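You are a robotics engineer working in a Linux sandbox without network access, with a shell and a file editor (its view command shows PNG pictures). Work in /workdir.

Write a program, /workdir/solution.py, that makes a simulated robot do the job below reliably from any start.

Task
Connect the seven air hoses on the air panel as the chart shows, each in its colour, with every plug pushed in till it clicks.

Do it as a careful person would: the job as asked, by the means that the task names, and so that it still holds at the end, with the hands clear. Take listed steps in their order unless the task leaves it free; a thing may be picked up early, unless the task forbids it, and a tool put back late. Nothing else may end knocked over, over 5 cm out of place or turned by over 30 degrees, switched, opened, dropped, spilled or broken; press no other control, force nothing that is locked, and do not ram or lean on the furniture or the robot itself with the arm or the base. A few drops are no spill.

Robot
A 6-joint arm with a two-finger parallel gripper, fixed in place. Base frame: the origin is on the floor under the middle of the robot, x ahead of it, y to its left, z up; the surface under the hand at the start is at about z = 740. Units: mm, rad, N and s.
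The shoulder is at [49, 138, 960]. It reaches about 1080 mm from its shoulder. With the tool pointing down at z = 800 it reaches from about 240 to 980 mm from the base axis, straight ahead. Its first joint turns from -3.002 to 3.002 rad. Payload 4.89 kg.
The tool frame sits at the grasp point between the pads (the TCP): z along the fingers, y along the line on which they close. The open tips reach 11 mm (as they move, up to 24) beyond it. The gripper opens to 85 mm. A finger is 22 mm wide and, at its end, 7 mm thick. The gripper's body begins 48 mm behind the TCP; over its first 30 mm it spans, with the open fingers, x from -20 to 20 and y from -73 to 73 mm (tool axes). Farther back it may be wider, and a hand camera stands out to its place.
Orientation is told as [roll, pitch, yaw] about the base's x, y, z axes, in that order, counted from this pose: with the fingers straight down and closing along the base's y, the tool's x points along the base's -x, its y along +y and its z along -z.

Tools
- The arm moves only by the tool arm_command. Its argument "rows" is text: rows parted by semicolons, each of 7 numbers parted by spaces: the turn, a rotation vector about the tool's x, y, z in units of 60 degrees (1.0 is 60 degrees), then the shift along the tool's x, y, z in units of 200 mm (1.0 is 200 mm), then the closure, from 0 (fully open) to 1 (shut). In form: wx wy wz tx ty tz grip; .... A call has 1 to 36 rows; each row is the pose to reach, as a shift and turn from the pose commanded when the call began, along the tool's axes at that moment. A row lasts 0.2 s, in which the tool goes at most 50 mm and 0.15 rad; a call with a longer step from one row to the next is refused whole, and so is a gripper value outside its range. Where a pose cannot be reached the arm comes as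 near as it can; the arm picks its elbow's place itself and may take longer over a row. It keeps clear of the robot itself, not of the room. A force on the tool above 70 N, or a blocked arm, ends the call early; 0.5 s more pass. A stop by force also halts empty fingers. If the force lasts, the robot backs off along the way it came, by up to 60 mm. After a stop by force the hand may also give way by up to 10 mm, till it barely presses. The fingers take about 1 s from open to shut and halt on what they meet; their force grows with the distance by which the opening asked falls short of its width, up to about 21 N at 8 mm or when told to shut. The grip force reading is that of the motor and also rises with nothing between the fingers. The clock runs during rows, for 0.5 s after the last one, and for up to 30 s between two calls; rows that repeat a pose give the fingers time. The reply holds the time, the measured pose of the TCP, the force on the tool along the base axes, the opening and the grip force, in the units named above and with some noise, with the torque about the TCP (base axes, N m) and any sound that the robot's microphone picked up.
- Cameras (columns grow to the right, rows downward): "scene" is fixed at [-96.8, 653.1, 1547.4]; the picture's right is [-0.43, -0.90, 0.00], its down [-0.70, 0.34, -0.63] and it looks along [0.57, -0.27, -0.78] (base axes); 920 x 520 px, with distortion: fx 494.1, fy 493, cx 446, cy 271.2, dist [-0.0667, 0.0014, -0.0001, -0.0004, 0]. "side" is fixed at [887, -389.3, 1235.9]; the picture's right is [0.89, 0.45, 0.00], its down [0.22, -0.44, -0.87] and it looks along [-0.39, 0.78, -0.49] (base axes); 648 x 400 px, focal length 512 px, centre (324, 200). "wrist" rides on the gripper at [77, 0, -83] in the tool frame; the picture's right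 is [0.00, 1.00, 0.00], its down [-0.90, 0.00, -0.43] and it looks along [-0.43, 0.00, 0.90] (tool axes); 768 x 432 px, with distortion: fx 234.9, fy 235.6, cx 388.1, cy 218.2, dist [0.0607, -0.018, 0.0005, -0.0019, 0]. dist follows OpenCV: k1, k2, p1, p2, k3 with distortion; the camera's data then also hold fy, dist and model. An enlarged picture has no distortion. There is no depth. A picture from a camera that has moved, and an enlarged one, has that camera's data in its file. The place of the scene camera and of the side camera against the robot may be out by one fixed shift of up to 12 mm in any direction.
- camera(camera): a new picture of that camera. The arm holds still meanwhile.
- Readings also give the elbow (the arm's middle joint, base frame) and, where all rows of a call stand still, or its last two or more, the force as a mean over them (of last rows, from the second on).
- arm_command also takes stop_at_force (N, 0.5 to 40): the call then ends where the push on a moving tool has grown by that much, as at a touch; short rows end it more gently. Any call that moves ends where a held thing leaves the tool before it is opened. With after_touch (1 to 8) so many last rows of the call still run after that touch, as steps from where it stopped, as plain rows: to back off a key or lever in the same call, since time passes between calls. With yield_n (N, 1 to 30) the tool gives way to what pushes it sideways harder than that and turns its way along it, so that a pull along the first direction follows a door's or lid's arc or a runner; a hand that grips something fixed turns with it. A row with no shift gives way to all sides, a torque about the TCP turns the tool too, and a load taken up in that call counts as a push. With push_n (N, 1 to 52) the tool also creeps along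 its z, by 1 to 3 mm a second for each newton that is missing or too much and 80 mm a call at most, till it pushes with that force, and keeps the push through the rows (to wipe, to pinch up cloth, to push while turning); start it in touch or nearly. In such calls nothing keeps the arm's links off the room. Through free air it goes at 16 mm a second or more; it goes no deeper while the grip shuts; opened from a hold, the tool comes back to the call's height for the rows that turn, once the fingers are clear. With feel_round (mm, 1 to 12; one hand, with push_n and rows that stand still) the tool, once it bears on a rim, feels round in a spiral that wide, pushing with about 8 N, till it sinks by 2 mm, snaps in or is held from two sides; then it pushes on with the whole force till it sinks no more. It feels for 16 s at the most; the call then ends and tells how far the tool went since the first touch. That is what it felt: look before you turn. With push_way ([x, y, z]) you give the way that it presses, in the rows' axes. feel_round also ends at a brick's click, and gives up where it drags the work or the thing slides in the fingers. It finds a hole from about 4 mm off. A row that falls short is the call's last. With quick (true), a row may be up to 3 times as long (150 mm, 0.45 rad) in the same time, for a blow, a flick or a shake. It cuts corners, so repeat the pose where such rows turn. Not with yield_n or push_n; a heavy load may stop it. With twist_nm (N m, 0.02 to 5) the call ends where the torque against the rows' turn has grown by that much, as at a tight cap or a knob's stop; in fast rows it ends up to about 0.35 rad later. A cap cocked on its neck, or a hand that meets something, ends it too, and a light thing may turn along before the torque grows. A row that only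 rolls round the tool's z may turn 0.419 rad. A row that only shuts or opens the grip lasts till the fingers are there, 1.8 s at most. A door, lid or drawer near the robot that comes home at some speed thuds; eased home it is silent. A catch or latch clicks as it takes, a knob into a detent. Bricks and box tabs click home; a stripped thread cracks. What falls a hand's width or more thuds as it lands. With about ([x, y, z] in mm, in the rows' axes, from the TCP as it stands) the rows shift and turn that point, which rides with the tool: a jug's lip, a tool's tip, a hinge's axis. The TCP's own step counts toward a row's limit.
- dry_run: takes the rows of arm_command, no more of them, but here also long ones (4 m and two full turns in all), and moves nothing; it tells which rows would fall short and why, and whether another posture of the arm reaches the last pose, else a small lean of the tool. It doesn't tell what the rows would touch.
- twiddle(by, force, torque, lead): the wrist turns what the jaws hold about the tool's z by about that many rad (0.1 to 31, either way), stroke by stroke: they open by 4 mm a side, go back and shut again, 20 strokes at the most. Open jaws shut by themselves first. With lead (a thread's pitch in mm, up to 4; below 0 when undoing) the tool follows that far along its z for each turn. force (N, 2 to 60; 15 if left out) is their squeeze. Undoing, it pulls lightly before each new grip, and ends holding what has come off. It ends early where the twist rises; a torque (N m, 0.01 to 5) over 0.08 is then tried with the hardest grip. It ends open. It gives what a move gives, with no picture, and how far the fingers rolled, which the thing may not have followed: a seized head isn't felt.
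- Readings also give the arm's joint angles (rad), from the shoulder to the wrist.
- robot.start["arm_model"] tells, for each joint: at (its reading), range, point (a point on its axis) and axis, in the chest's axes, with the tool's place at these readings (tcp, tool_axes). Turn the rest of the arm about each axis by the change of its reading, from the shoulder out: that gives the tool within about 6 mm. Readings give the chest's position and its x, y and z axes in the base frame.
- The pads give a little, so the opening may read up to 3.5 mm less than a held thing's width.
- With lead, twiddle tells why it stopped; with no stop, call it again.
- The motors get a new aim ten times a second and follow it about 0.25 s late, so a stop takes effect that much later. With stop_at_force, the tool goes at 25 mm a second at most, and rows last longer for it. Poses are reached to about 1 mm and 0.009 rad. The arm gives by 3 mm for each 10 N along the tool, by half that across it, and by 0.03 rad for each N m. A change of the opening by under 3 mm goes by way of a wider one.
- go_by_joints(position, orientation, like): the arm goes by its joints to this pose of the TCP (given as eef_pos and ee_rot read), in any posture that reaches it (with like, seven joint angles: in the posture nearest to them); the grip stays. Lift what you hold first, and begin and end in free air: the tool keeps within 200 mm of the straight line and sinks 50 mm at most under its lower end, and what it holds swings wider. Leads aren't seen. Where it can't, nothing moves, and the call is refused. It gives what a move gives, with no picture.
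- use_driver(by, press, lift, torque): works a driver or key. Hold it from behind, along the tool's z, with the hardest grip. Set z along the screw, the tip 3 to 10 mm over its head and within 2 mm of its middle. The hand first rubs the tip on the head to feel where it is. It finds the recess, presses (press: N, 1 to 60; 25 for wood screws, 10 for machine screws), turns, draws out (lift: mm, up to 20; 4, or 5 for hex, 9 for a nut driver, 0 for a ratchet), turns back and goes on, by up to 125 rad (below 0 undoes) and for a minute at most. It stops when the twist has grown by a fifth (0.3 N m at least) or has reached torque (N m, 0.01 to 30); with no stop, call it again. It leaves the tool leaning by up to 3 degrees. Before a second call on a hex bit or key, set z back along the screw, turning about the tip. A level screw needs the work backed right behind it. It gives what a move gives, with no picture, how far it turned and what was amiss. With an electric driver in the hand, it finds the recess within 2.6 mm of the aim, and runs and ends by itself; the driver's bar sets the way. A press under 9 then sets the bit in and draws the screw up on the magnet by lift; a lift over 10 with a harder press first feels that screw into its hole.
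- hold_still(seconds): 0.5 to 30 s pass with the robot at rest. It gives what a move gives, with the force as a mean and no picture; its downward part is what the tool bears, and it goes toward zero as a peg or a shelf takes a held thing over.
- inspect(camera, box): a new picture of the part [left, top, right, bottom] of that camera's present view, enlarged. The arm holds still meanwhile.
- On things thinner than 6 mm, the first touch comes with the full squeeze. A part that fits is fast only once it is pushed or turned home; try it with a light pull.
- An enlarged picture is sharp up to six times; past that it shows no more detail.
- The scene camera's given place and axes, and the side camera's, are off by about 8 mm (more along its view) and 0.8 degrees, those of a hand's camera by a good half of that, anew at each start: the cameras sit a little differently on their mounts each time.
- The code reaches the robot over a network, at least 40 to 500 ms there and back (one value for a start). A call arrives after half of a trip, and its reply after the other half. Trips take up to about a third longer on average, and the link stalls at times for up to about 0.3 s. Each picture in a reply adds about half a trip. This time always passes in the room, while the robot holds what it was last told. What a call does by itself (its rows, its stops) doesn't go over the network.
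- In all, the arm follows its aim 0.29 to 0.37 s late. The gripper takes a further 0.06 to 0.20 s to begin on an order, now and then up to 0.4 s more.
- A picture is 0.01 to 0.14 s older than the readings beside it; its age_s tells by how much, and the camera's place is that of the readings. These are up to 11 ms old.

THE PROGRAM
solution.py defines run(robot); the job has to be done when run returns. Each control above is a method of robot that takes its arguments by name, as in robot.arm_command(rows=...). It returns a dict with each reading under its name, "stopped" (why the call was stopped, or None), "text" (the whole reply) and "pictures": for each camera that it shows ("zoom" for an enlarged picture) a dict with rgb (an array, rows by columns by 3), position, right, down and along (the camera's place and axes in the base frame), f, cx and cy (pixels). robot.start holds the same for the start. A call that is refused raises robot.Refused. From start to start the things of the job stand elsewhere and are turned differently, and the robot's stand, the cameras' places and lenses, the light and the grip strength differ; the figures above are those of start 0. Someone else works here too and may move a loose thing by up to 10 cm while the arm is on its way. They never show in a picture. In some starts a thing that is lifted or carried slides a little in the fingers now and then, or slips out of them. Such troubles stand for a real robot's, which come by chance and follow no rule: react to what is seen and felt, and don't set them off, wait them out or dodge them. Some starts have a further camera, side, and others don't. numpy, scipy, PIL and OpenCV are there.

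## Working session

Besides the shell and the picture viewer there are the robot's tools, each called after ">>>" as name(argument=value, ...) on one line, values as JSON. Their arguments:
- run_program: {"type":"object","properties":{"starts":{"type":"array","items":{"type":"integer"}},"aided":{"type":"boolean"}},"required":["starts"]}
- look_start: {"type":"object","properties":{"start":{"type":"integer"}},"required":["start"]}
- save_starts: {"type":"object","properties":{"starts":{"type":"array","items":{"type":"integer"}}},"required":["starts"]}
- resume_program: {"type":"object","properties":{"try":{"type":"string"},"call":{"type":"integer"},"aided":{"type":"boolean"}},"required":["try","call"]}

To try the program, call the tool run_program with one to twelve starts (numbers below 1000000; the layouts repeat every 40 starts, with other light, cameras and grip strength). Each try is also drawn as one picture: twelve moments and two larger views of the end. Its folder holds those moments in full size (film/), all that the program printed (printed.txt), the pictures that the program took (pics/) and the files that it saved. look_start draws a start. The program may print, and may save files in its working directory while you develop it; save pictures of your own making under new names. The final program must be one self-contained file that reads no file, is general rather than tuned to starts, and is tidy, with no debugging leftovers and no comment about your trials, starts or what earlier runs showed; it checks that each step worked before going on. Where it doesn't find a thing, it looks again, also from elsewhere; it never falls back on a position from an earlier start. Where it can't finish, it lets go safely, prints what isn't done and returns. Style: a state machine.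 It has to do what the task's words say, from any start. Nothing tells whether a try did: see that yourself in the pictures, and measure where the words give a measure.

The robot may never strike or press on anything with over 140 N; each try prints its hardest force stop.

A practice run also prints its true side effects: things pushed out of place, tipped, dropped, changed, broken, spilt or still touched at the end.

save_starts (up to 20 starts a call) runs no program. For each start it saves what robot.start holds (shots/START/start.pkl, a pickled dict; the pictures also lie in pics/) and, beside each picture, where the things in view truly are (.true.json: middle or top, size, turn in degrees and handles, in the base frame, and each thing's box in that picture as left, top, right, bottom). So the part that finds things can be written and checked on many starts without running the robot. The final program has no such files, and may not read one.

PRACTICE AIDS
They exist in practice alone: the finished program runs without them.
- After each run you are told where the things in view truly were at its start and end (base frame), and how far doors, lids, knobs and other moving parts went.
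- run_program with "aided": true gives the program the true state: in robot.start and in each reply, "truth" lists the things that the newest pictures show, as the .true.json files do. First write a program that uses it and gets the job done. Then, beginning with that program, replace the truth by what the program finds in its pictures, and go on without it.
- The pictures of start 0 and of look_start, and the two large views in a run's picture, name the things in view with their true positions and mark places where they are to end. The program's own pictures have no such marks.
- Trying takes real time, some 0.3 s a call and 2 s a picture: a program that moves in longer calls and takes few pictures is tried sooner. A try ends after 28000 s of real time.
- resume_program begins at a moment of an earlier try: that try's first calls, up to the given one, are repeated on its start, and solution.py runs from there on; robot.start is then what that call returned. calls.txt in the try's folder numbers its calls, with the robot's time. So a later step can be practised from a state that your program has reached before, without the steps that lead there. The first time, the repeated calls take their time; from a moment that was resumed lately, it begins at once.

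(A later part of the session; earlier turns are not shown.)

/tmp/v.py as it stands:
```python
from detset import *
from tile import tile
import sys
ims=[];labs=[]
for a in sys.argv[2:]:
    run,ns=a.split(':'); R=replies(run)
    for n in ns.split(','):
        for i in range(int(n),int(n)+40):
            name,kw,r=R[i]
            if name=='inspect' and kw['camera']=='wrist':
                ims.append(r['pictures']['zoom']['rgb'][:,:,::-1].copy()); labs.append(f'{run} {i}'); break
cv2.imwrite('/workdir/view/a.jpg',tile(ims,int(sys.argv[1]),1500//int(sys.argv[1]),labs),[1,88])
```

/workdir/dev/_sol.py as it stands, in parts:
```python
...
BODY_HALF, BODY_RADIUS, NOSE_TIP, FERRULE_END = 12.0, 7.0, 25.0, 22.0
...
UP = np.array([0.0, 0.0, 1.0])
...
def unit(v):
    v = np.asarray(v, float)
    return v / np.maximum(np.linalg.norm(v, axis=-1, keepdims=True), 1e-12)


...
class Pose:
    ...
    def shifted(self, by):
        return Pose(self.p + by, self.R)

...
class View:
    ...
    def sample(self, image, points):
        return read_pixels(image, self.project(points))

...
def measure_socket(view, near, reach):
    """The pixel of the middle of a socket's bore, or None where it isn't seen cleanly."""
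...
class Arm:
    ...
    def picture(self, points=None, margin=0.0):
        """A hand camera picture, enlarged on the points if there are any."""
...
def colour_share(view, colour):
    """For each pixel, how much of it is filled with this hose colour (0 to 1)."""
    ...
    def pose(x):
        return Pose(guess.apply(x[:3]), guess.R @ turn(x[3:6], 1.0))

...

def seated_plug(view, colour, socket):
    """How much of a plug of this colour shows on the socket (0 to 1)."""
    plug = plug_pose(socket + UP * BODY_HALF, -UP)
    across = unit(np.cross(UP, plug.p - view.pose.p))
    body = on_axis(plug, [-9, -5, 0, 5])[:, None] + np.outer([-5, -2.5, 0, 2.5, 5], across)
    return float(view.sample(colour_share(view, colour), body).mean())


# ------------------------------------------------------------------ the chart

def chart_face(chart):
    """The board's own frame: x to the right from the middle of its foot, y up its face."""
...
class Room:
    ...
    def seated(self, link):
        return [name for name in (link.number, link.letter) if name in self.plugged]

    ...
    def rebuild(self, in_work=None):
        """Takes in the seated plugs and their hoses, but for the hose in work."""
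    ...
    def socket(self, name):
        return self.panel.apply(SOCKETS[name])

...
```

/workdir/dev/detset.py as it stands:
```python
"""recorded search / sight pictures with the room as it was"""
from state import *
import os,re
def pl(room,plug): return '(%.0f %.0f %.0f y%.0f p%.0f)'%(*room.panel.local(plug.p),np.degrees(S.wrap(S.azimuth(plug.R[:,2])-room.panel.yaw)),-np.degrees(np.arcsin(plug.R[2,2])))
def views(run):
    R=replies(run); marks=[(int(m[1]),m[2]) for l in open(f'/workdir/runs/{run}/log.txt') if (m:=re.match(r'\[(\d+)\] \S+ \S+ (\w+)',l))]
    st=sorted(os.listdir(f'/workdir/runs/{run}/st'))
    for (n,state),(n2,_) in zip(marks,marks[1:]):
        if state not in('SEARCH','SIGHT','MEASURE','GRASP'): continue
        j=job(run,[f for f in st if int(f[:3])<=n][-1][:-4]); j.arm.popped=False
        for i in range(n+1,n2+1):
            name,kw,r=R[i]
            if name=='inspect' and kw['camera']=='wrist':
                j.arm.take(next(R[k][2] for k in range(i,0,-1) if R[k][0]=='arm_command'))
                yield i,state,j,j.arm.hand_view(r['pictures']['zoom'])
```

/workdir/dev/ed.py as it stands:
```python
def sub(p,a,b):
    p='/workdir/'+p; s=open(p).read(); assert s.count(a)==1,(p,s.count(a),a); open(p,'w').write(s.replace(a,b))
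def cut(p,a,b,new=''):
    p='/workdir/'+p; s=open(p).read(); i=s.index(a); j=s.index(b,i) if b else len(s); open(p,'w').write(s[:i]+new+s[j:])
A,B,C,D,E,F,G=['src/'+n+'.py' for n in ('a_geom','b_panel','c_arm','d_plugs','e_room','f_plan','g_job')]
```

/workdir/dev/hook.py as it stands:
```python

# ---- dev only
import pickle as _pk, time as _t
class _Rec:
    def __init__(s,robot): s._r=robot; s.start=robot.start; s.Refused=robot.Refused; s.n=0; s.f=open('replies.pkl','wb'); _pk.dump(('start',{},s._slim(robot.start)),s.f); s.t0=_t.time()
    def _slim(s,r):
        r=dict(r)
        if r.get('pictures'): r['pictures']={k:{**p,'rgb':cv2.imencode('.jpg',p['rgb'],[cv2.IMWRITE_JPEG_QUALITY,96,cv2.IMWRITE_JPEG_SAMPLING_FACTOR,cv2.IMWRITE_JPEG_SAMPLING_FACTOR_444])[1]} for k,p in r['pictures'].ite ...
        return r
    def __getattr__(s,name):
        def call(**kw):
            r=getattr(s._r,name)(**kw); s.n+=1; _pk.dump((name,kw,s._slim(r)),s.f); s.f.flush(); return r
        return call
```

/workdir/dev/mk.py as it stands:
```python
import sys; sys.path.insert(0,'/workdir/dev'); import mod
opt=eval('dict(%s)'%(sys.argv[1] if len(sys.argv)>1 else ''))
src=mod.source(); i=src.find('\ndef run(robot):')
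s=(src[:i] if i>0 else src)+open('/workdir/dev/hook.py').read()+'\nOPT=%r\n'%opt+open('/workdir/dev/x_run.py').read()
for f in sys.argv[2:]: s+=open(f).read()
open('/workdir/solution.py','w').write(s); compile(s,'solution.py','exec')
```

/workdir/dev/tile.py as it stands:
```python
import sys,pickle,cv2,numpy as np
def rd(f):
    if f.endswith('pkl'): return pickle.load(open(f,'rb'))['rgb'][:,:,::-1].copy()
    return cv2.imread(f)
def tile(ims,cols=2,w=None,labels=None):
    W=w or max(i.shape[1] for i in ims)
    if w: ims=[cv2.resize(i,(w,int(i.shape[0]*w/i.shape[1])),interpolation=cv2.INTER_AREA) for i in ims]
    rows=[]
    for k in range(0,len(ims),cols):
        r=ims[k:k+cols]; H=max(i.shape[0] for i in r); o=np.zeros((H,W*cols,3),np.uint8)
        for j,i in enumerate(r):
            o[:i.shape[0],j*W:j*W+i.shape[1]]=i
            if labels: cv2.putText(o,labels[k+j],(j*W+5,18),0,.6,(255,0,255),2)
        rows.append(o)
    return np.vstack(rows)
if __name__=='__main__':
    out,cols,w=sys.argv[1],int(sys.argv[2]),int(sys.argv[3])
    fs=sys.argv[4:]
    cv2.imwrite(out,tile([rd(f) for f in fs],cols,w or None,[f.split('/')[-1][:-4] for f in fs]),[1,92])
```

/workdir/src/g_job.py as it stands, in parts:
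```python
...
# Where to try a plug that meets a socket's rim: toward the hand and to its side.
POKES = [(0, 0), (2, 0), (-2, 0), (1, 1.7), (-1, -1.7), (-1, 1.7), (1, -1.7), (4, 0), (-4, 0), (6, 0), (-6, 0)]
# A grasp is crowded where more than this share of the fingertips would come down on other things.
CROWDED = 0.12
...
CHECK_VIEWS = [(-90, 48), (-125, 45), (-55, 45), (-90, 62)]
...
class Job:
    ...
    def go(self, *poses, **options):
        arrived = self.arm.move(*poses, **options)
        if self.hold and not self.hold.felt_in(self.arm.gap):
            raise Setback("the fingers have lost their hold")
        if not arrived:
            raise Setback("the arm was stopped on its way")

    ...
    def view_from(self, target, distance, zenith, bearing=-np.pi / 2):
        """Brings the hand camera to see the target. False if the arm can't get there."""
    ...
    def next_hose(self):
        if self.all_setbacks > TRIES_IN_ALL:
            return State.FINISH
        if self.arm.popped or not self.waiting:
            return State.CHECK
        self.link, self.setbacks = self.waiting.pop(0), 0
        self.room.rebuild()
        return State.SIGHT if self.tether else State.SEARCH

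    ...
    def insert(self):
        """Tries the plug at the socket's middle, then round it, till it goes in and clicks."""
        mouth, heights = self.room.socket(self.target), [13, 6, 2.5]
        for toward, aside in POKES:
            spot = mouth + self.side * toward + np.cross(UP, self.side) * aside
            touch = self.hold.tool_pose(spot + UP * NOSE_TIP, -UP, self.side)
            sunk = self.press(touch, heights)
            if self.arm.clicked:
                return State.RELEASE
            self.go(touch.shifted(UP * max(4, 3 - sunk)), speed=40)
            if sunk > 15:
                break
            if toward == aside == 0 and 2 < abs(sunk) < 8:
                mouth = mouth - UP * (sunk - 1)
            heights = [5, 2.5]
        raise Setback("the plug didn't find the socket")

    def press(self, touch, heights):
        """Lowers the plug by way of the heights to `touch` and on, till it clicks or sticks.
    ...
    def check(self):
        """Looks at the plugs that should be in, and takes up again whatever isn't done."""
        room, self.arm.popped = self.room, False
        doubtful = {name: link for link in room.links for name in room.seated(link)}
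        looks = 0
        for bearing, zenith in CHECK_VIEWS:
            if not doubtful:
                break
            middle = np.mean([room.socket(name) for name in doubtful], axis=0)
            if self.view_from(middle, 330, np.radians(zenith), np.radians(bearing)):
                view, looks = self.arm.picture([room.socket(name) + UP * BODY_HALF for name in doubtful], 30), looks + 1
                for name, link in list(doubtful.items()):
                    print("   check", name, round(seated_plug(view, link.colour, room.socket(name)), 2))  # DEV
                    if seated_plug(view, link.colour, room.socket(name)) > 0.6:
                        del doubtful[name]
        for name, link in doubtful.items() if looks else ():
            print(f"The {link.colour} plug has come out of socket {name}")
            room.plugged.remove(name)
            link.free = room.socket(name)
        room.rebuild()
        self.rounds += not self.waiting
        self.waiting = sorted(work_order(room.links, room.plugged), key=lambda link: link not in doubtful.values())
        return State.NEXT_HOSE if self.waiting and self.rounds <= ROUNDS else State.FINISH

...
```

View /workdir/view/a.jpg

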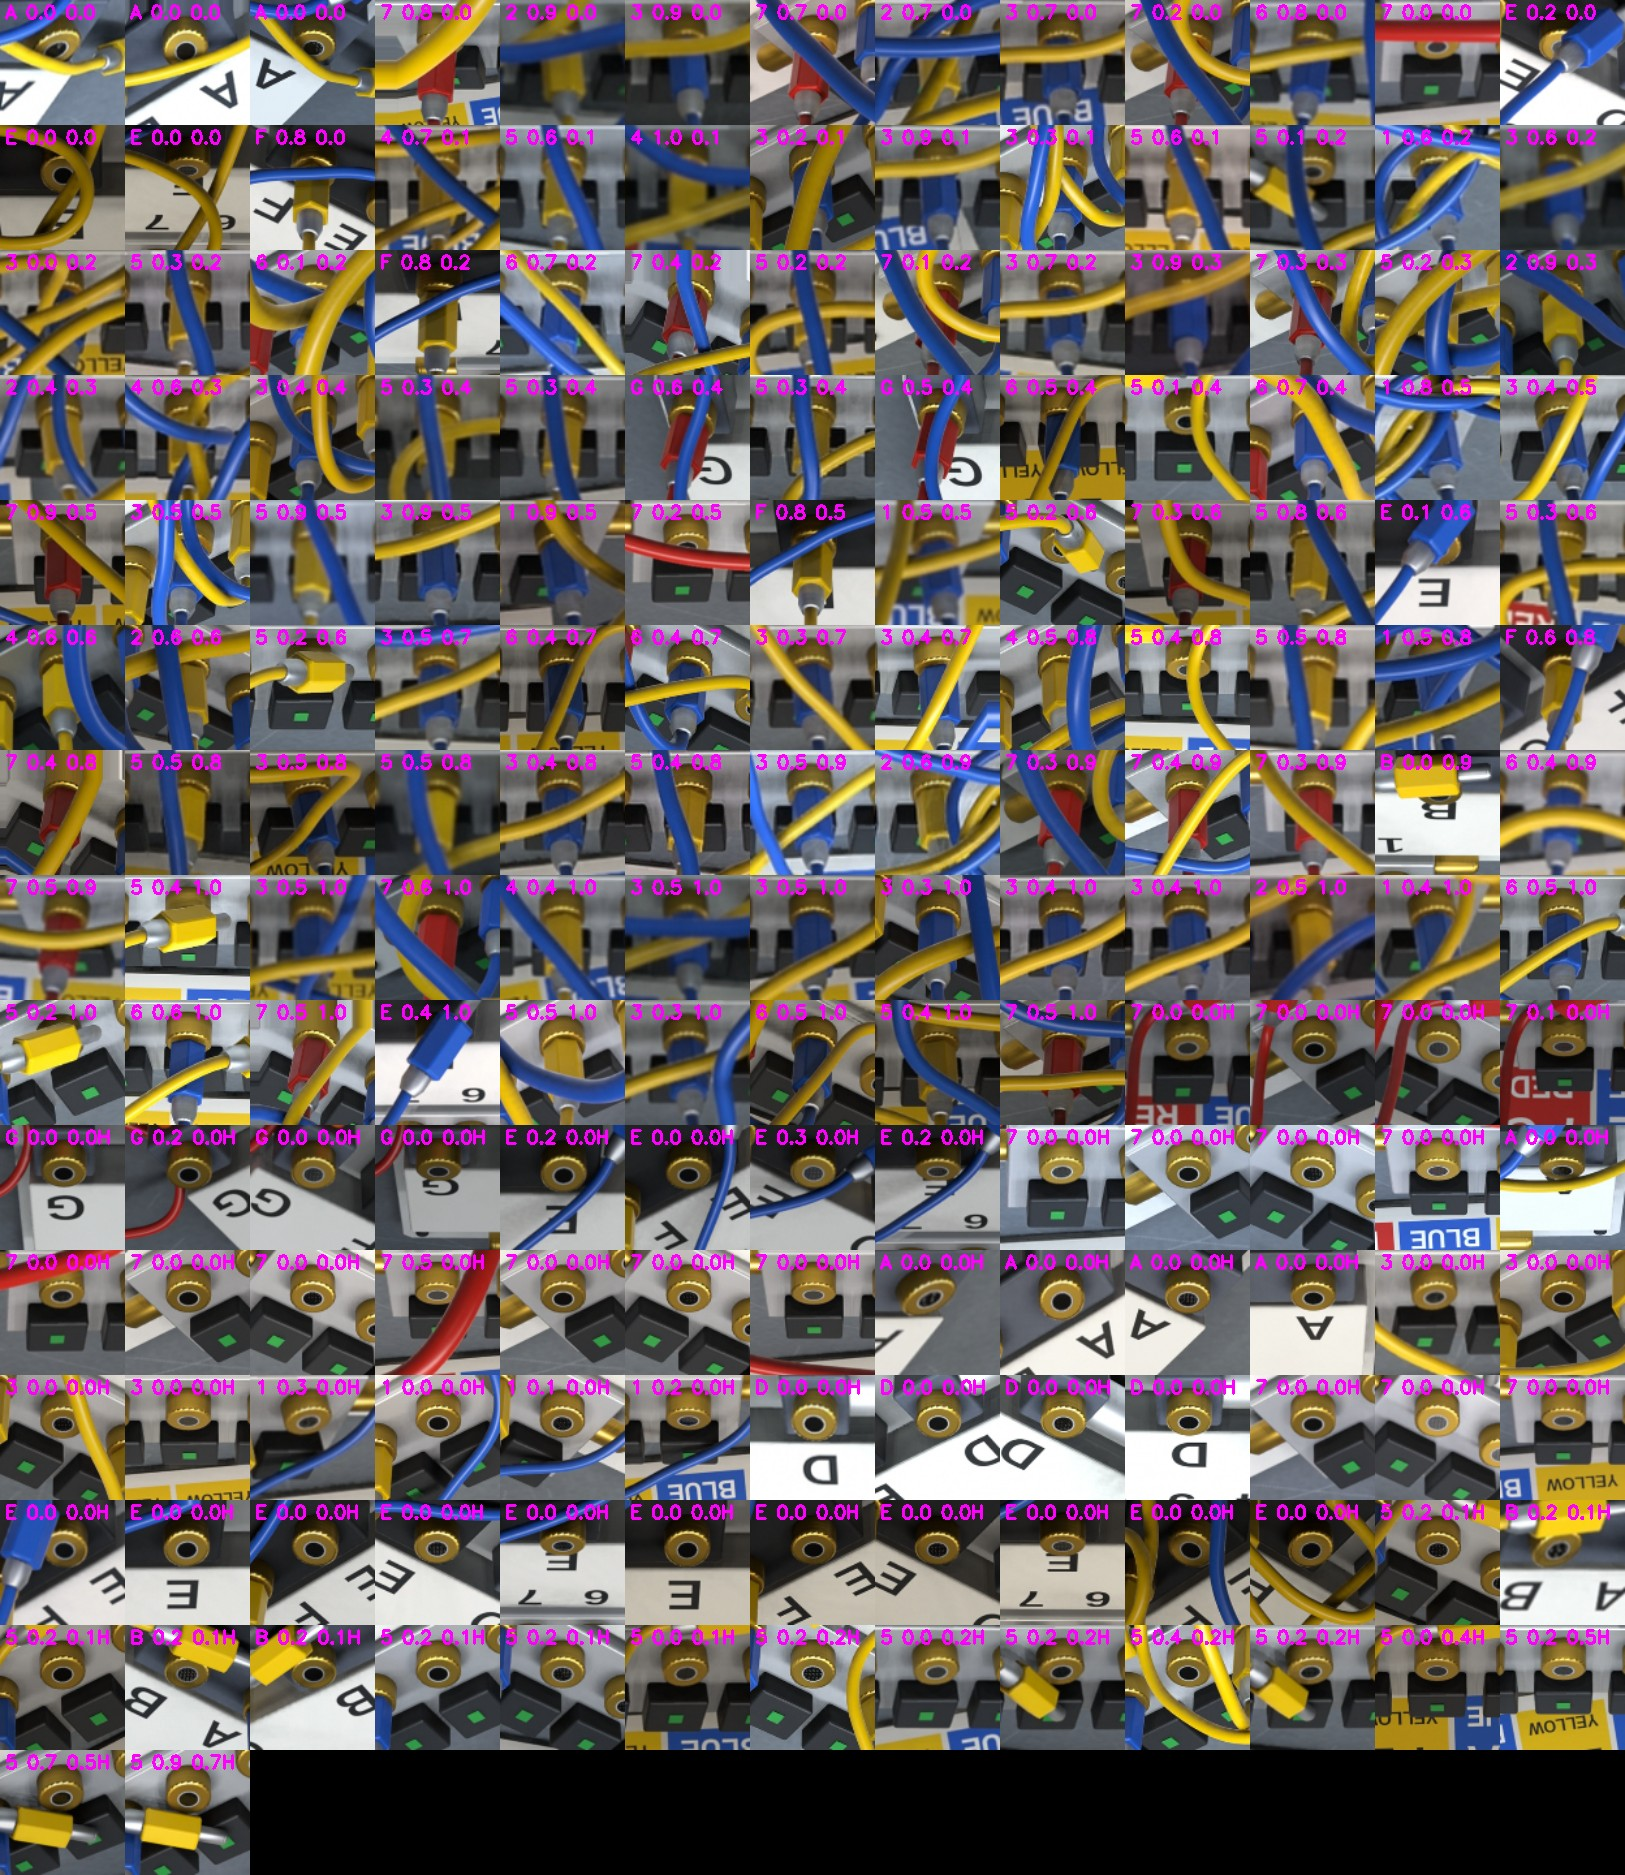

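```bash
cd /workdir && cp -r src /tmp/src_G5 && dev/py - <<'EOF'
from ed import *
cut(D,'def seated_plug(view, colour, socket):','\n\n# ------------------------------------------------------------------ the chart','''def is_seated(views, colour, socket):
    """Whether a plug of this colour stands on the socket: its body shows there, and no view shows the bore."""
    shown = []
    for view in views:
        across = unit(np.cross(UP, socket - view.pose.p))
        body = socket + np.outer([7, 12, 17, 21], UP)[:, None] + np.outer([-5, -2.5, 0, 2.5, 5], across)
        shown.append(view.sample(colour_share(view, colour), body).mean())
    print("   check", colour, np.round(shown, 2), [measure_socket(view, socket, 1.8) is not None for view in views])  # DEV
    return np.mean(sorted(shown)[-2:]) > 0.6 and all(measure_socket(view, socket, 1.8) is None for view in views)
''')
cut(G,'        doubtful = {name: link for link in room.links for name in room.seated(link)}','        room.rebuild()\n        self.rounds','''        sockets = np.array([room.socket(name) for name in room.plugged])
        views = [self.arm.picture(sockets + UP * BODY_HALF, 30) for bearing, zenith in CHECK_VIEWS
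                 if room.plugged and self.view_from(sockets.mean(0), 330, np.radians(zenith), np.radians(bearing))]
        loose = {name: link for link in room.links for name in room.seated(link)
                 if views and not is_seated(views, link.colour, room.socket(name))}
        for name, link in loose.items():
            print(f"The {link.colour} plug has come out of socket {name}")
            room.plugged.remove(name)
            link.free = room.socket(name)
''')
sub(G,'link not in doubtful.values()','link not in loose.values()')
sub(G,'''POKES = [(0, 0), (2, 0), (-2, 0), (1, 1.7), (-1, -1.7), (-1, 1.7), (1, -1.7), (4, 0), (-4, 0), (6, 0), (-6, 0)]
''','''POKES = [(0, 0), (2, 0), (-2, 0), (1, 1.7), (-1, -1.7), (-1, 1.7), (1, -1.7), (4, 0), (-4, 0), (6, 0), (-6, 0),
         (0, 7), (0, -7)]
''')
sub(G,'''            sunk = self.press(touch, heights)
            if self.arm.clicked:
''','''            sunk = self.press(touch, heights)
            if not self.arm.clicked and np.hypot(toward, aside) > 5 and sunk < 8:
                # The nose stands on the rim: sliding it to the middle pushes off a hose that lies across the bore.
                rim = touch.shifted(UP * (1.5 - sunk))
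                touch = touch.shifted(mouth - spot - UP * sunk)
                self.go(rim, touch.shifted(UP * 1.5), speed=20, rest=1)
                sunk = self.press(touch, [])
            if self.arm.clicked:
''')
EOF
sed -n '/def insert/,/def open_hand/p' src/g_job.py; sed -n '/def check/,/def recover/p' src/g_job.py; cat dev/x_run.py; ls runs/027_start107/st | grep -n "84\|92"
```

```text
    def insert(self):
        """Tries the plug at the socket's middle, then round it, till it goes in and clicks."""
        mouth, heights = self.room.socket(self.target), [13, 6, 2.5]
        for toward, aside in POKES:
            spot = mouth + self.side * toward + np.cross(UP, self.side) * aside
            touch = self.hold.tool_pose(spot + UP * NOSE_TIP, -UP, self.side)
            sunk = self.press(touch, heights)
            if not self.arm.clicked and np.hypot(toward, aside) > 5 and sunk < 8:
                # The nose stands on the rim: sliding it to the middle pushes off a hose that lies across the bore.
                rim = touch.shifted(UP * (1.5 - sunk))
                touch = touch.shifted(mouth - spot - UP * sunk)
                self.go(rim, touch.shifted(UP * 1.5), speed=20, rest=1)
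                sunk = self.press(touch, [])
            if self.arm.clicked:
                return State.RELEASE
            self.go(touch.shifted(UP * max(4, 3 - sunk)), speed=40)
            if sunk > 15:
                break
            if toward == aside == 0 and 2 < abs(sunk) < 8:
                mouth = mouth - UP * (sunk - 1)
            heights = [5, 2.5]
        raise Setback("the plug didn't find the socket")

    def press(self, touch, heights):
        """Lowers the plug by way of the heights to `touch` and on, till it clicks or sticks.

        Returns how far past `touch` it got.
        """
        arm, tip = self.arm, on_axis(self.hold.plug, [NOSE_TIP])[0]
        heights, shift, arm.clicked = [*heights, -4], np.zeros(3), False
        while True:
            height = heights.pop(0)
            self.go(touch.shifted(shift + UP * height), speed=55 if height > 0 else 20, rest=2 * (height < 3))
            error = touch.apply(tip) - arm.pose.apply(tip)
            sunk, push = error[2], arm.force[2]
            print("   press", height, np.round(self.room.panel.local(arm.pose.apply(tip)) - SOCKETS[self.target], 1), arm.force, arm.clicked)  # DEV
            if arm.clicked or push > (7 if sunk < 3 else 18) or sunk > 19 or height < -35:
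                return sunk
            if height > 0 and push < 3:
                shift += error + UP * height
            if not heights:
                heights = [height - (4 if sunk > 2.2 and push < 12 else 2.5)]

    def open_hand(self, gap):
    def check(self):
        """Looks at the plugs that should be in, and takes up again whatever isn't done."""
        room, self.arm.popped = self.room, False
        sockets = np.array([room.socket(name) for name in room.plugged])
        views = [self.arm.picture(sockets + UP * BODY_HALF, 30) for bearing, zenith in CHECK_VIEWS
                 if room.plugged and self.view_from(sockets.mean(0), 330, np.radians(zenith), np.radians(bearing))]
        loose = {name: link for link in room.links for name in room.seated(link)
                 if views and not is_seated(views, link.colour, room.socket(name))}
        for name, link in loose.items():
            print(f"The {link.colour} plug has come out of socket {name}")
            room.plugged.remove(name)
            link.free = room.socket(name)
        room.rebuild()
        self.rounds += not self.waiting
        self.waiting = sorted(work_order(room.links, room.plugged), key=lambda link: link not in loose.values())
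        return State.NEXT_HOSE if self.waiting and self.rounds <= ROUNDS else State.FINISH

    def recover(self):

import io as _io, os as _os, traceback as _tb
class _P(_pk.Pickler):
    def persistent_id(s,o):
        if isinstance(o,type) and globals().get(o.__name__) is o and o.__module__==Pose.__module__: return ('cls',o.__name__)
        if isinstance(o,_Rec): return ('robot',)
        if isinstance(o,np.ndarray) and o.size>100000: return ('zeros',o.shape,o.dtype.str)
        if isinstance(o,State): return ('state',o.name)
class _U(_pk.Unpickler):
    def persistent_load(s,i): return globals()[i[1]] if i[0]=='cls' else s.robot if i[0]=='robot' else np.zeros(i[1],i[2]) if i[0]=='zeros' else State[i[1]]
def _watch(job,tag,uv=(0,-80),size=330):
    r=job.arm.robot
    for cam in OPT.get('cams',('side','scene')):
        if cam not in job.arm.first_views: continue
        v=job.arm.first_views[cam]; c=job.room.panel.apply([*uv,90]); px=v.project(c); h=size*v.pixels_per_mm(c); hy=h*v.size[1]/v.size[0]
        box=[int(max(0,px[0]-h)),int(max(0,px[1]-hy)),int(min(v.size[0],px[0]+h)),int(min(v.size[1],px[1]+hy))]
        try: cv2.imwrite(f'w{r.n:03d}_{tag}_{cam}.jpg',r.inspect(camera=cam,box=box)['pictures']['zoom']['rgb'][:,:,::-1])
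        except Exception as e: print('watch',e)
def _pl(job,plug): return '(%.1f %.1f %.1f) yaw %.0f pitch %.0f'%(*job.room.panel.local(plug.p),np.degrees(wrap(azimuth(plug.R[:,2])-job.room.panel.yaw)),-np.degrees(np.arcsin(plug.R[2,2])))
def run(robot):
    import sys
    out=sys.stdout; sys.stdout=open('log.txt','w',buffering=1)
    np.set_printoptions(suppress=True,precision=2,linewidth=160)
    robot=_Rec(robot)
    if OPT.get('resume'):
        u=_U(open(OPT['resume'],'rb')); u.robot=robot; job,state,robot.n=u.load()
        fresh=Job(type('R',(),{'start':_pk.load(open('/workdir/shots/0/start.pkl','rb'))})); [o.__dict__.setdefault(k,v) for o,f in ((job,fresh),(job.arm,fresh.arm)) for k,v in f.__dict__.items()]
    else: job,state=Job(robot),State.FIND_PANEL
    _os.makedirs('st',exist_ok=True)
    for name in ('locate_plug','confirm_plug'):
        def wrapped(*a,_f=globals()[name]):
            s=_f(*a); print('   located',s and (_pl(job,s.plug),round(s.match,2))); return s
        globals()[name]=wrapped
    steps=0; trouble=0; forced=set()
    if OPT.get('inject'):
        rng=np.random.default_rng(int(abs(robot.start['eef_pos'][0]*10+robot.start['wrist_force'][0]*1000))+OPT['inject']); pick=lambda s,n: list(rng.choice(list(s),n,replace=False))
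        drops=pick('1234567',2)+pick('ABCDEFG',2); jams=pick('1234567',1)+pick('ABCDEFG',1); pops=pick('ABCDEF',1); unplug=pick('75',1); print('   inject',drops,jams,pops,unplug)
        carry,insert,release,move=Job.carry,Job.insert,Job.release,Arm.move; kept={}
        def carry2(s):
            if s.target in drops:
                drops.remove(s.target); left=[int(rng.integers(1,2) if s.tether else rng.integers(0,3))]
                def move2(a,*poses,**kw):
                    left[0]-=1
                    if left[0]>=0: return move(a,*poses,**kw)
                    path=a.trace([a.aim,*poses],20,0.1); k=max(2,int(len(path)*rng.uniform(0.2,1))); Arm.move=move; a.move(*path[1:k],**kw); a.grip(40); a.grip(0)
                    print('   DROPPED',s.target,s.room.panel.local(a.pose.p).round()); return False
                Arm.move=move2
            try: return carry(s)
            finally: Arm.move=move
        def insert2(s):
            if s.target in jams: jams.remove(s.target); raise Setback('staged jam')
            return insert(s)
        def release2(s):
            a=s.arm; t=s.target; kept[t]=a.aim
            if t in pops:
                pops.remove(t); a.move(a.aim.shifted(UP*45),speed=40); a.move(a.aim.shifted(s.room.panel.R@[rng.uniform(-30,30),rng.uniform(-40,0),0])); print('   POPPED',t,a.popped)
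            nxt=release(s)
            if t in LETTERS and s.link.number in unplug and not a.popped:
                unplug.clear(); p=kept[s.link.number].shifted(UP*3); s.travel(p.shifted(-p.R[:,2]*45),gap=24); a.move(p,speed=40); a.grip(0); a.move(p.shifted(UP*45),speed=40)
                a.move(a.aim.shifted(s.room.panel.R@[rng.uniform(-50,-10),rng.uniform(-30,10),0])); s.open_hand(30); print('   UNPLUGGED',s.link.number,a.popped)
            return nxt
        Job.carry,Job.insert,Job.release=carry2,insert2,release2
    if OPT.get('letgo'):
        spot0=Job.free_spot; left=set(OPT['letgo'])
        def spot2(s):
            if s.target in left: left.remove(s.target); (s.tether or s.lift()); raise Setback('staged no place')
            return spot0(s)
        Job.free_spot=spot2
    if OPT.get('hose'):
        plain=job.best_grasp
        def best_grasp(seen):
            if job.target in OPT['hose'] and job.target not in forced:
                forced.add(job.target); g=job.planner.hose_grasp(seen,job.link.colour); print('   forced',bool(g),len(trace_hose(seen,job.link.colour)))
                if g: return g
            return plain(seen)
        Job.best_grasp=lambda s,seen: best_grasp(seen)
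    try:
        if 'exp' in globals(): exp(job); state=State.DONE
        while state is not State.DONE:
            print(f'[{robot.n}] t={job.arm.reply["clock"]:.0f} real={_t.time()-robot.t0:.0f} {state.name} {job.link and job.link.number+job.link.letter}',
                  _pl(job,job.seen.plug)+' m%.2f'%job.seen.match if state is State.GRASP else ('held %s slant %.0f gap %.1f'%(job.hold.plug.p,np.degrees(np.arccos(job.hold.plug.R[2,2])),job.arm.gap) if job.hold else ''))
            if state.name in OPT.get('watch',()) and job.room: _watch(job,state.name)
            for v in job.arm.first_views.values(): v.cache.clear()
            if state.name in ('NEXT_HOSE','SIGHT','CARRY','INSERT','RECOVER','MOVE_HOSE','FINISH','CHECK','SEARCH'):
                with open(f'st/{robot.n:03d}_{state.name}.pkl','wb') as f: _P(f).dump((job,state,robot.n))
            if state.name in ('CARRY','INSERT') and OPT.get('inhand'): job.arm.picture(job.arm.pose.apply(job.hold.plug.p),32)
            if state is State.NEXT_HOSE and len(job.room.plugged)>=OPT.get('plugs',99): break
            steps+=1
            if steps>OPT.get('steps',999): break
            was=state; state=job.step(state)
            if was in (State.MOVE_HOSE,State.LET_GO) and state is not State.RECOVER and not job.tether and OPT.get('layby'):
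                job.view_from(job.on_panel(-440,-80),430,0.3); v=job.arm.picture(); im=v.sample(v.rgb,job.room.panel.apply(grid(np.arange(-760,-160,2.),np.arange(160,-340,-2.),4)))
                cv2.imwrite(f'lay{robot.n:03d}.jpg',im[:,:,::-1])
            if state is State.NEXT_HOSE and job.link and job.tether and job.link.free is not None: print('   free',job.room.panel.local(job.link.free).round())
            trouble+=state is State.RECOVER
            if trouble>OPT.get('trouble',3) or _t.time()-robot.t0>OPT.get('real',1500):
                print('dev stop'); OPT['steps']=0
    except Exception: print(_tb.format_exc()); print(_tb.format_exc()[-400:],file=out)
    sys.stdout=out
    print('plugged',''.join(sorted(job.room.plugged)),'clock',job.arm.reply['clock'],'real %.0f'%(_t.time()-robot.t0))
70:184_CARRY.pkl
92:292_INSERT.pkl
109:392_SIGHT.pkl
183:840_INSERT.pkl
189:926_CARRY.pkl
190:928_INSERT.pkl
```

```bash
cd /workdir && python3 dev/mk.py "watch=('RECOVER','FINISH','INSERT'),cams=('side',),trouble=2,real=900,resume='/workdir/runs/027_start107/st/840_INSERT.pkl'" && sed -n 838,843p runs/027_start107/calls.txt | cut -c1-120
```

```text
838 1582.6 s arm_command
839 1584.1 s arm_command
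840 1590.2 s arm_command
841 1591.5 s arm_command
842 1592.6 s arm_command
843 1594.1 s arm_command
```

>>> resume_program(try="027_start107", call=840)

```text
start 107: the program ran to its end; ended at 1921 s after 195 calls; force stops 0; side effects: ap yellow hose1 is still touched; picture: runs/028_start107/film.png
truly, at the start (base frame, mm): blue air hose middle [339.0, 623.0, 744.0]; blue hose plug middle [397.0, 543.0, 747.0], turned 144.0 degrees; blue hose plug middle [426.0, 577.0, 747.0], turned 138.0 degrees; yellow air hose middle [781.0, 62.0, 744.0]; yellow hose plug middle [740.0, 151.0, 747.0], turned 108.0 degrees; yellow hose plug middle [783.0, 160.0, 747.0], turned 97.0 degrees; blue air hose middle [707.0, 23.0, 744.0]; blue hose plug middle [627.0, 80.0, 747.0], turned 136.0 degrees; blue hose plug middle [660.0, 109.0, 747.0], turned 133.0 degrees; yellow air hose middle [209.0, 509.0, 744.0]; yellow hose plug middle [276.0, 436.0, 747.0], turned 154.0 degrees; yellow hose plug middle [300.0, 472.0, 747.0], turned 139.0 degrees; yellow air hose middle [431.0, 677.0, 744.0]; yellow hose plug middle [523.0, 641.0, 747.0], turned -180.0 degrees; yellow hose plug middle [529.0, 684.0, 747.0], turned 165.0 degrees; blue air hose middle [867.0, 155.0, 744.0]
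truly, at the end (base frame, mm): blue air hose middle [670.0, 290.0, 872.0]; blue hose plug middle [614.0, 280.0, 797.0], turned 45.0 degrees; blue hose plug middle [676.0, 368.0, 801.0], turned 126.0 degrees; yellow air hose middle [478.0, 460.0, 809.0]; yellow hose plug middle [405.0, 500.0, 753.0], turned 0.0 degrees; yellow hose plug middle [579.0, 464.0, 801.0], turned 4.0 degrees; blue air hose middle [523.0, 403.0, 830.0]; blue hose plug middle [574.0, 320.0, 797.0], turned 135.0 degrees; blue hose plug middle [556.0, 488.0, 801.0], turned -56.0 degrees; yellow air hose middle [672.0, 311.0, 882.0]; yellow hose plug middle [653.0, 392.0, 802.0], turned 40.0 degrees; yellow hose plug middle [641.0, 253.0, 797.0], turned -141.0 degrees; yellow air hose middle [535.0, 397.0, 820.0]; yellow hose plug middle [628.0, 416.0, 801.0], turned -55.0 degrees; yellow hose plug middle [464.0, 431.0, 798.0], turned -14.0 degrees; blue air hose middle [524.0, 406.0, 820.0]
plugged 1234567ABDEFG clock 1920.6 real 522
```

```bash
cd /workdir; head -110 runs/028_start107/log.txt | cut -c1-120; ls runs/028_start107; python3 dev/tile.py view/a.jpg 2 800 runs/028_start107/w*.jpg
```

```text
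[840] t=1590 real=0 INSERT 2C held [ 1.46  0.   24.74] slant 61 gap 15.3
   press 13 [-0.7 -1.  12.8] [-0.6 -0.7 -1.3] False
   press 6 [ 0.5 -0.3  6.8] [-0.6  0.1 -0.5] False
   press 2.5 [-0.2 -0.3  3.6] [-0.64 -0.58  2.45] False
   press -4 [-0.2  0.3  3. ] [-2.65 -0.81 19.14] False
   press 5 [-0.9 -2.5  9.9] [-0.1  0.2 -0.8] False
   press 2.5 [-0.4 -2.   6.6] [-0.77  0.08 -0.03] False
   press -4 [-0.5 -2.3  3.2] [-0.79  0.31  8.1 ] False
   press 5 [-1.5  1.6  9.1] [ 0.1 -0.6 -0.8] False
   press 2.5 [-0.   2.3  6.3] [-0.48 -0.06 -0.28] False
   press -4 [-0.6  1.3  3.2] [-2.07 -0.58  7.75] False
   press 5 [-0.3 -1.4  9.8] [-0.8 -0.7  0.4] False
   press 2.5 [ 2.  -1.3  6. ] [-0.23 -0.18 -0.34] False
   press -4 [ 1.7 -1.3  3.3] [-0.55  0.12  6.9 ] False
   press -6.5 [ 1.6 -1.4  3.1] [-0.5   0.46 14.61] False
   press 5 [-3.4 -0.6  9. ] [ 0.1 -0.8 -0.5] False
   press 2.5 [-1.4  1.   6.2] [-0.37 -0.14 -0.12] False
   press -4 [-1.4  1.   2.8] [-0.32 -1.25  7.24] False
   press 5 [ 0.3 -0.4  8.8] [-0.3  0.6 -1.1] False
   press 2.5 [1.5 1.4 7.2] [-0.67  0.14 -0.06] False
   press -4 [2.  1.1 3.3] [-1.56  1.52  7.6 ] False
   press 5 [-3.2 -2.1  9.2] [ 0.5  0.2 -0.7] False
   press 2.5 [-1.4 -0.6  6. ] [-0.38 -0.08 -0.28] False
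   press -4 [-1.6 -0.7  2.9] [-0.86  0.13  6.16] False
   press -6.5 [-1.8 -0.8  2.8] [-1.07  0.36 12.07] False
   press 5 [-1.2 -4.6 10.4] [-0.1  0.2  0.4] False
   press 2.5 [-0.1 -4.1  6.1] [-0.38  0.05 -0.12] False
   press -4 [-0.2 -4.2  3.1] [-1.24 -0.09  9.62] False
   press 5 [-1.9  3.1  9. ] [-0.1 -1.1  0.5] False
   press 2.5 [0.3 4.  6.1] [-0.55  0.08 -0.39] False
   press -4 [0.2 3.9 3.5] [-0.84 -0.04  7.55] False
   press 5 [-1.3 -6.7  9. ] [-0.2 -0.1 -1.6] False
   press 2.5 [ 0.7 -6.5  6.8] [-0.42 -0.12 -0.36] False
   press -4 [-0.4 -5.4  3.2] [-0.64 -1.85  9.56] False
   press -4 [-2.  -1.1  2.9] [-1.12  0.01  8.84] False
   press 5 [-1.2  4.8  9.1] [ 0.3  0.3 -0.3] False
   press 2.5 [0.1 5.4 6.5] [-0.52  0.08 -0.23] False
   press -4 [-0.1  6.5  3.5] [-1.35 -1.32  8.18] False
   press -4 [-0.9 -0.8  2.9] [-0.77 -0.22  7.34] False
   press 5 [ 5.1 -1.4  8.8] [-0.8 -0.4 -0.4] False
   press 2.5 [6.7 0.2 7.1] [-0.74  0.29 -0.23] False
   press -4 [ 7.8  0.8 -0.7] [-0.48  0.21 -0.44] False
   press -8 [ 8.2  0.7 -4.3] [ 0.49 -0.58  0.8 ] False
   press -12 [ 8.7  0.7 -6.7] [ 1.13 -1.03  5.61] False
   press -16 [ 8.8  0.6 -6.9] [ 0.31 -0.48 14.52] False
   press -18.5 [ 8.4  0.4 -7. ] [ 0.54 -1.56 20.09] False
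   press 5 [-8.2 -1.1  8.9] [-0.5 -0.2 -1.3] False
   press 2.5 [-6.5  0.7  6.9] [ 0.01 -0.04 -0.09] False
   press -4 [-7.1 -0.4  2.8] [0.38 0.19 8.19] False
   press -4 [-1.9 -0.3  2.7] [-2.41 -0.57  8.7 ] False
INSERT: the plug didn't find the socket
[906] t=1682 real=167 RECOVER 2C held [ 1.46  0.   24.74] slant 61 gap 14.7
[908] t=1684 real=170 MOVE_HOSE 2C held [ 1.46  0.   24.74] slant 61 gap 14.7
[914] t=1700 real=204 SIGHT 2C 
[917] t=1708 real=210 MEASURE 2C 
   located ('(-205.9 -15.5 13.8) yaw -167 pitch 31', np.float64(0.8))
[919] t=1714 real=215 GRASP 2C (-205.9 -15.5 13.8) yaw -167 pitch 31 m0.80
   located ('(-207.3 -15.9 16.1) yaw -167 pitch 31', np.float64(0.76))
   grasp gap 32 bite 6.0 crowding 0.01 overhang 0.0 cost 8.0 True
   bite 5.6 [ 0.6 -0.2  0.1]
[927] t=1736 real=227 CARRY 2C held [ 0.26 -0.   25.11] slant 61 gap 16.0
[930] t=1747 real=248 INSERT 2C held [ 0.26 -0.   25.11] slant 61 gap 16.0
   press 13 [-0.6 -0.6 13.9] [-0.4  0.3  0. ] False
   press 6 [-0.3  0.3  6.2] [ 0.7 -0.5  0.8] False
   press 2.5 [ 0.8 -0.9  3.4] [ 0.59 -0.8   5.03] False
   press -4 [-0.2 -0.6 -4.9] [ 0.81 -0.92  6.16] False
   press -8 [ 0.8 -1.1 -5.8] [ 1.73 -2.7  10.45] False
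   press -12 [ 0.8 -0.9 -9.8] [ 1.37 -2.57 10.35] False
   press -16 [ 0.7 -0.6 -9.9] [-0.95 -3.59 18.08] False
   press 5 [-0.3 -1.9  5.2] [-0.2  0.6  0.3] False
   press 2.5 [-0.4 -2.8  2.1] [-0.18 -0.15  0.27] False
   press -4 [-1.4 -1.8 -3.2] [ 0.61 -0.05  0.88] False
   press -8 [-1.  -1.8 -6.9] [ 0.62 -0.08  1.38] False
   press -12 [-0.  -2.  -9.9] [ 0.02 -0.04  4.9 ] False
   press -16 [  0.  -2. -10.] [ 0.52 -2.14 13.75] False
   press -18.5 [ -0.1  -2.6 -11.7] [-2.51 -1.66 16.2 ] False
   press -21.0 [ -0.3  -2.9 -12.7] [-1.49 -2.72 21.08] False
   press 5 [-0.8  1.3  5.3] [-1.1 -0.3  0.4] False
   press 2.5 [-0.3  2.1  2.5] [-0.13  0.1  -0.01] False
   press -4 [-0.8  1.3 -4.1] [0.17 0.09 0.48] False
   press -8 [-0.6  2.1 -7.6] [-0.18 -0.1   4.37] False
   press -12 [-0.8  2.  -9. ] [-0.53  0.11  8.41] False
   press -16 [ -0.8   2.3 -10.1] [-0.33  0.53 17.55] False
   press -18.5 [ -0.9   2.4 -10.1] [-1.51 -0.63 23.14] False
   press 5 [ 0.8 -0.7  5.1] [ 0.1  0.5 -0.3] False
   press 2.5 [ 1.4 -1.5  2.6] [ 0.07 -0.08  0.07] False
   press -4 [ 1.3 -1.4 -4.7] [0.01 0.15 0.24] False
   press -8 [ 2.2 -1.5 -7.9] [-0.09 -0.14  0.91] False
   press -12 [ 1.6 -1.5 -9.7] [ 0.05 -1.32  4.92] False
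   press -16 [  1.8  -1.5 -10. ] [-2.32 -1.1  15.03] False
   press -18.5 [  2.1  -1.2 -10.1] [-2.18 -0.91 22.67] False
   press 5 [-2.2  0.6  3.8] [ 0.5 -0.3 -0.3] False
   press 2.5 [-1.8  1.2  3.1] [ 0.29 -0.15  0.21] False
   press -4 [-2.6  1.6 -3.9] [ 0.12 -0.11  0.25] False
   press -8 [-1.9  1.3 -7.2] [0.12 0.1  2.24] False
   press -12 [-2.1  1.3 -8.7] [ 0.56 -0.65  6.96] False
   press -16 [-1.8  1.2 -9.8] [ 0.56 -0.03 15.66] False
   press -18.5 [ -1.8   1.3 -10. ] [ 0.68  0.9  22.5 ] False
   press 5 [ 0.4 -0.2  4.3] [0.3 0.6 0.2] False
   press 2.5 [1.2 1.7 2.2] [ 0.02  0.33 -0.11] False
   press -4 [ 2.   1.6 -3.2] [-0.07  0.04  0.58] False
   press -8 [ 2.8  1.1 -6. ] [-0.58 -0.15  4.47] False
   press -12 [ 2.6  0.9 -7.6] [-1.29 -0.86  8.88] False
   press -16 [ 2.4  1.2 -8.9] [-1.94 -0.6  15.67] False
   press -18.5 [ 2.5  1.  -9.4] [-1.05 -1.95 21.93] False
   press 5 [-2.5 -1.7  4.5] [ 0.2 -0.1  0.2] False
   press 2.5 [-2.2 -0.6  2.6] [0.09 0.27 0.  ] False
   press -4 [-1.2 -1.  -3.8] [0.24 0.12 0.29] False
   press -8 [-2.1 -0.6 -7.8] [ 0.54 -0.02  1.14] False
   press -12 [-1.8 -0.5 -9.2] [0.32 0.32 6.65] False
calls.txt
film
film.png
log.txt
pics
printed.txt
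replies.pkl
solution.py
st
w1034_RECOVER_side.jpg
w840_INSERT_side.jpg
w906_RECOVER_side.jpg
w930_INSERT_side.jpg
w998_RECOVER_side.jpg
```

View /workdir/view/a.jpg

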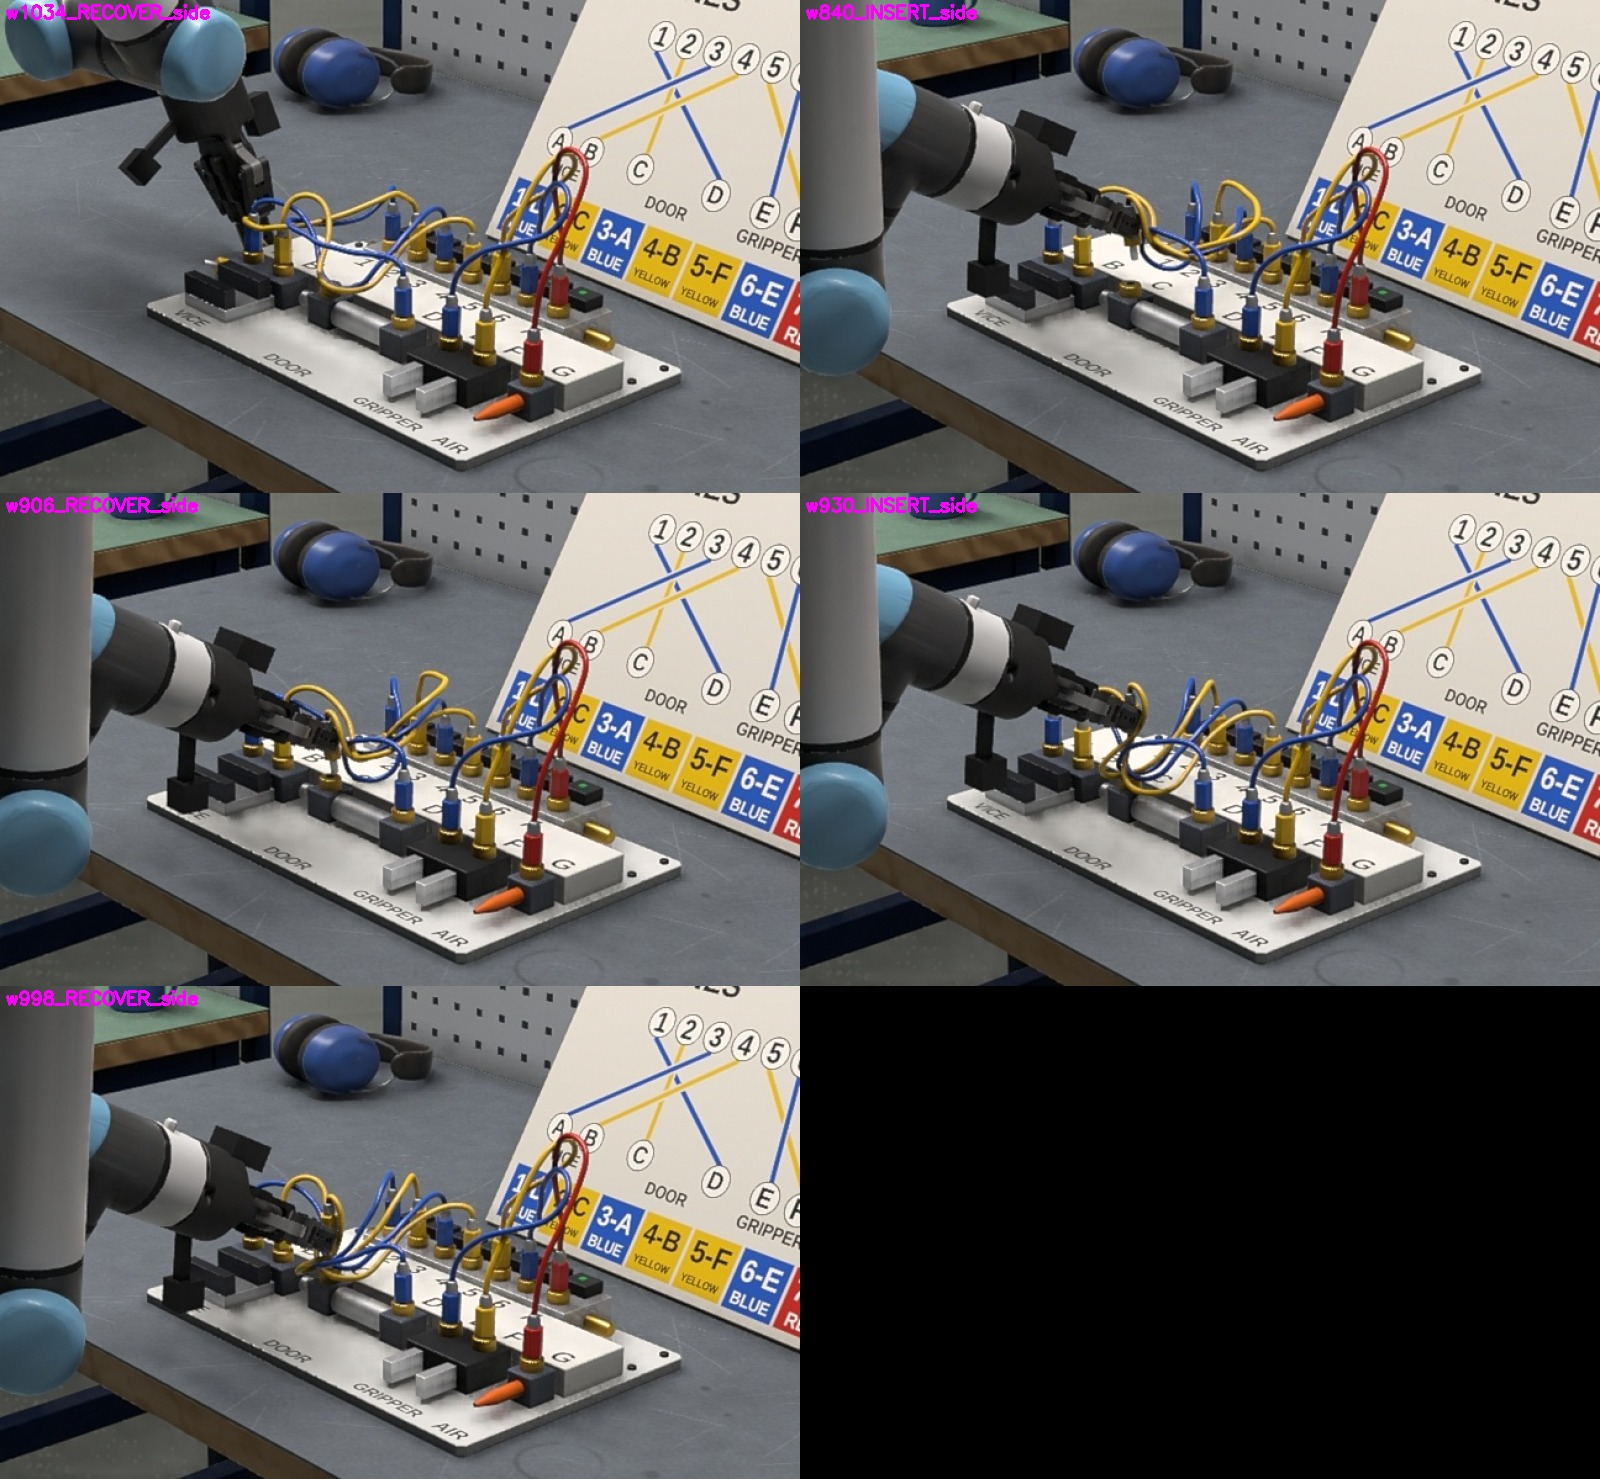

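```bash
cd /workdir; grep -l feel_round runs/*/solution.py | head; sed -n '/\[820\]/,/\[840\]/p' runs/027_start107/log.txt; dev/py /tmp/v.py 2 027_start107:811,814,829,832
```

```text
runs/013_start35/solution.py
[820] t=1550 real=1917 MOVE_HOSE 2C held [ 0.71  0.   25.08] slant 135 gap 15.2
[826] t=1561 real=1931 SIGHT 2C 
[829] t=1565 real=1934 MEASURE 2C 
   located ('(-41.7 -162.4 16.2) yaw -60 pitch -0', np.float64(0.9))
[831] t=1569 real=1938 GRASP 2C (-41.7 -162.4 16.2) yaw -60 pitch -0 m0.90
   located ('(-41.4 -162.7 17.0) yaw -59 pitch -0', np.float64(0.89))
   grasp gap 32 bite 6.0 crowding 0.00 overhang 0.0 cost 46.5 True
   bite 6.0 [ 0.6 -0.7  0.5]
[838] t=1583 real=1958 CARRY 2C held [ 1.46  0.   24.74] slant 61 gap 15.6
[840] t=1590 real=1974 INSERT 2C held [ 1.46  0.   24.74] slant 61 gap 15.3
```

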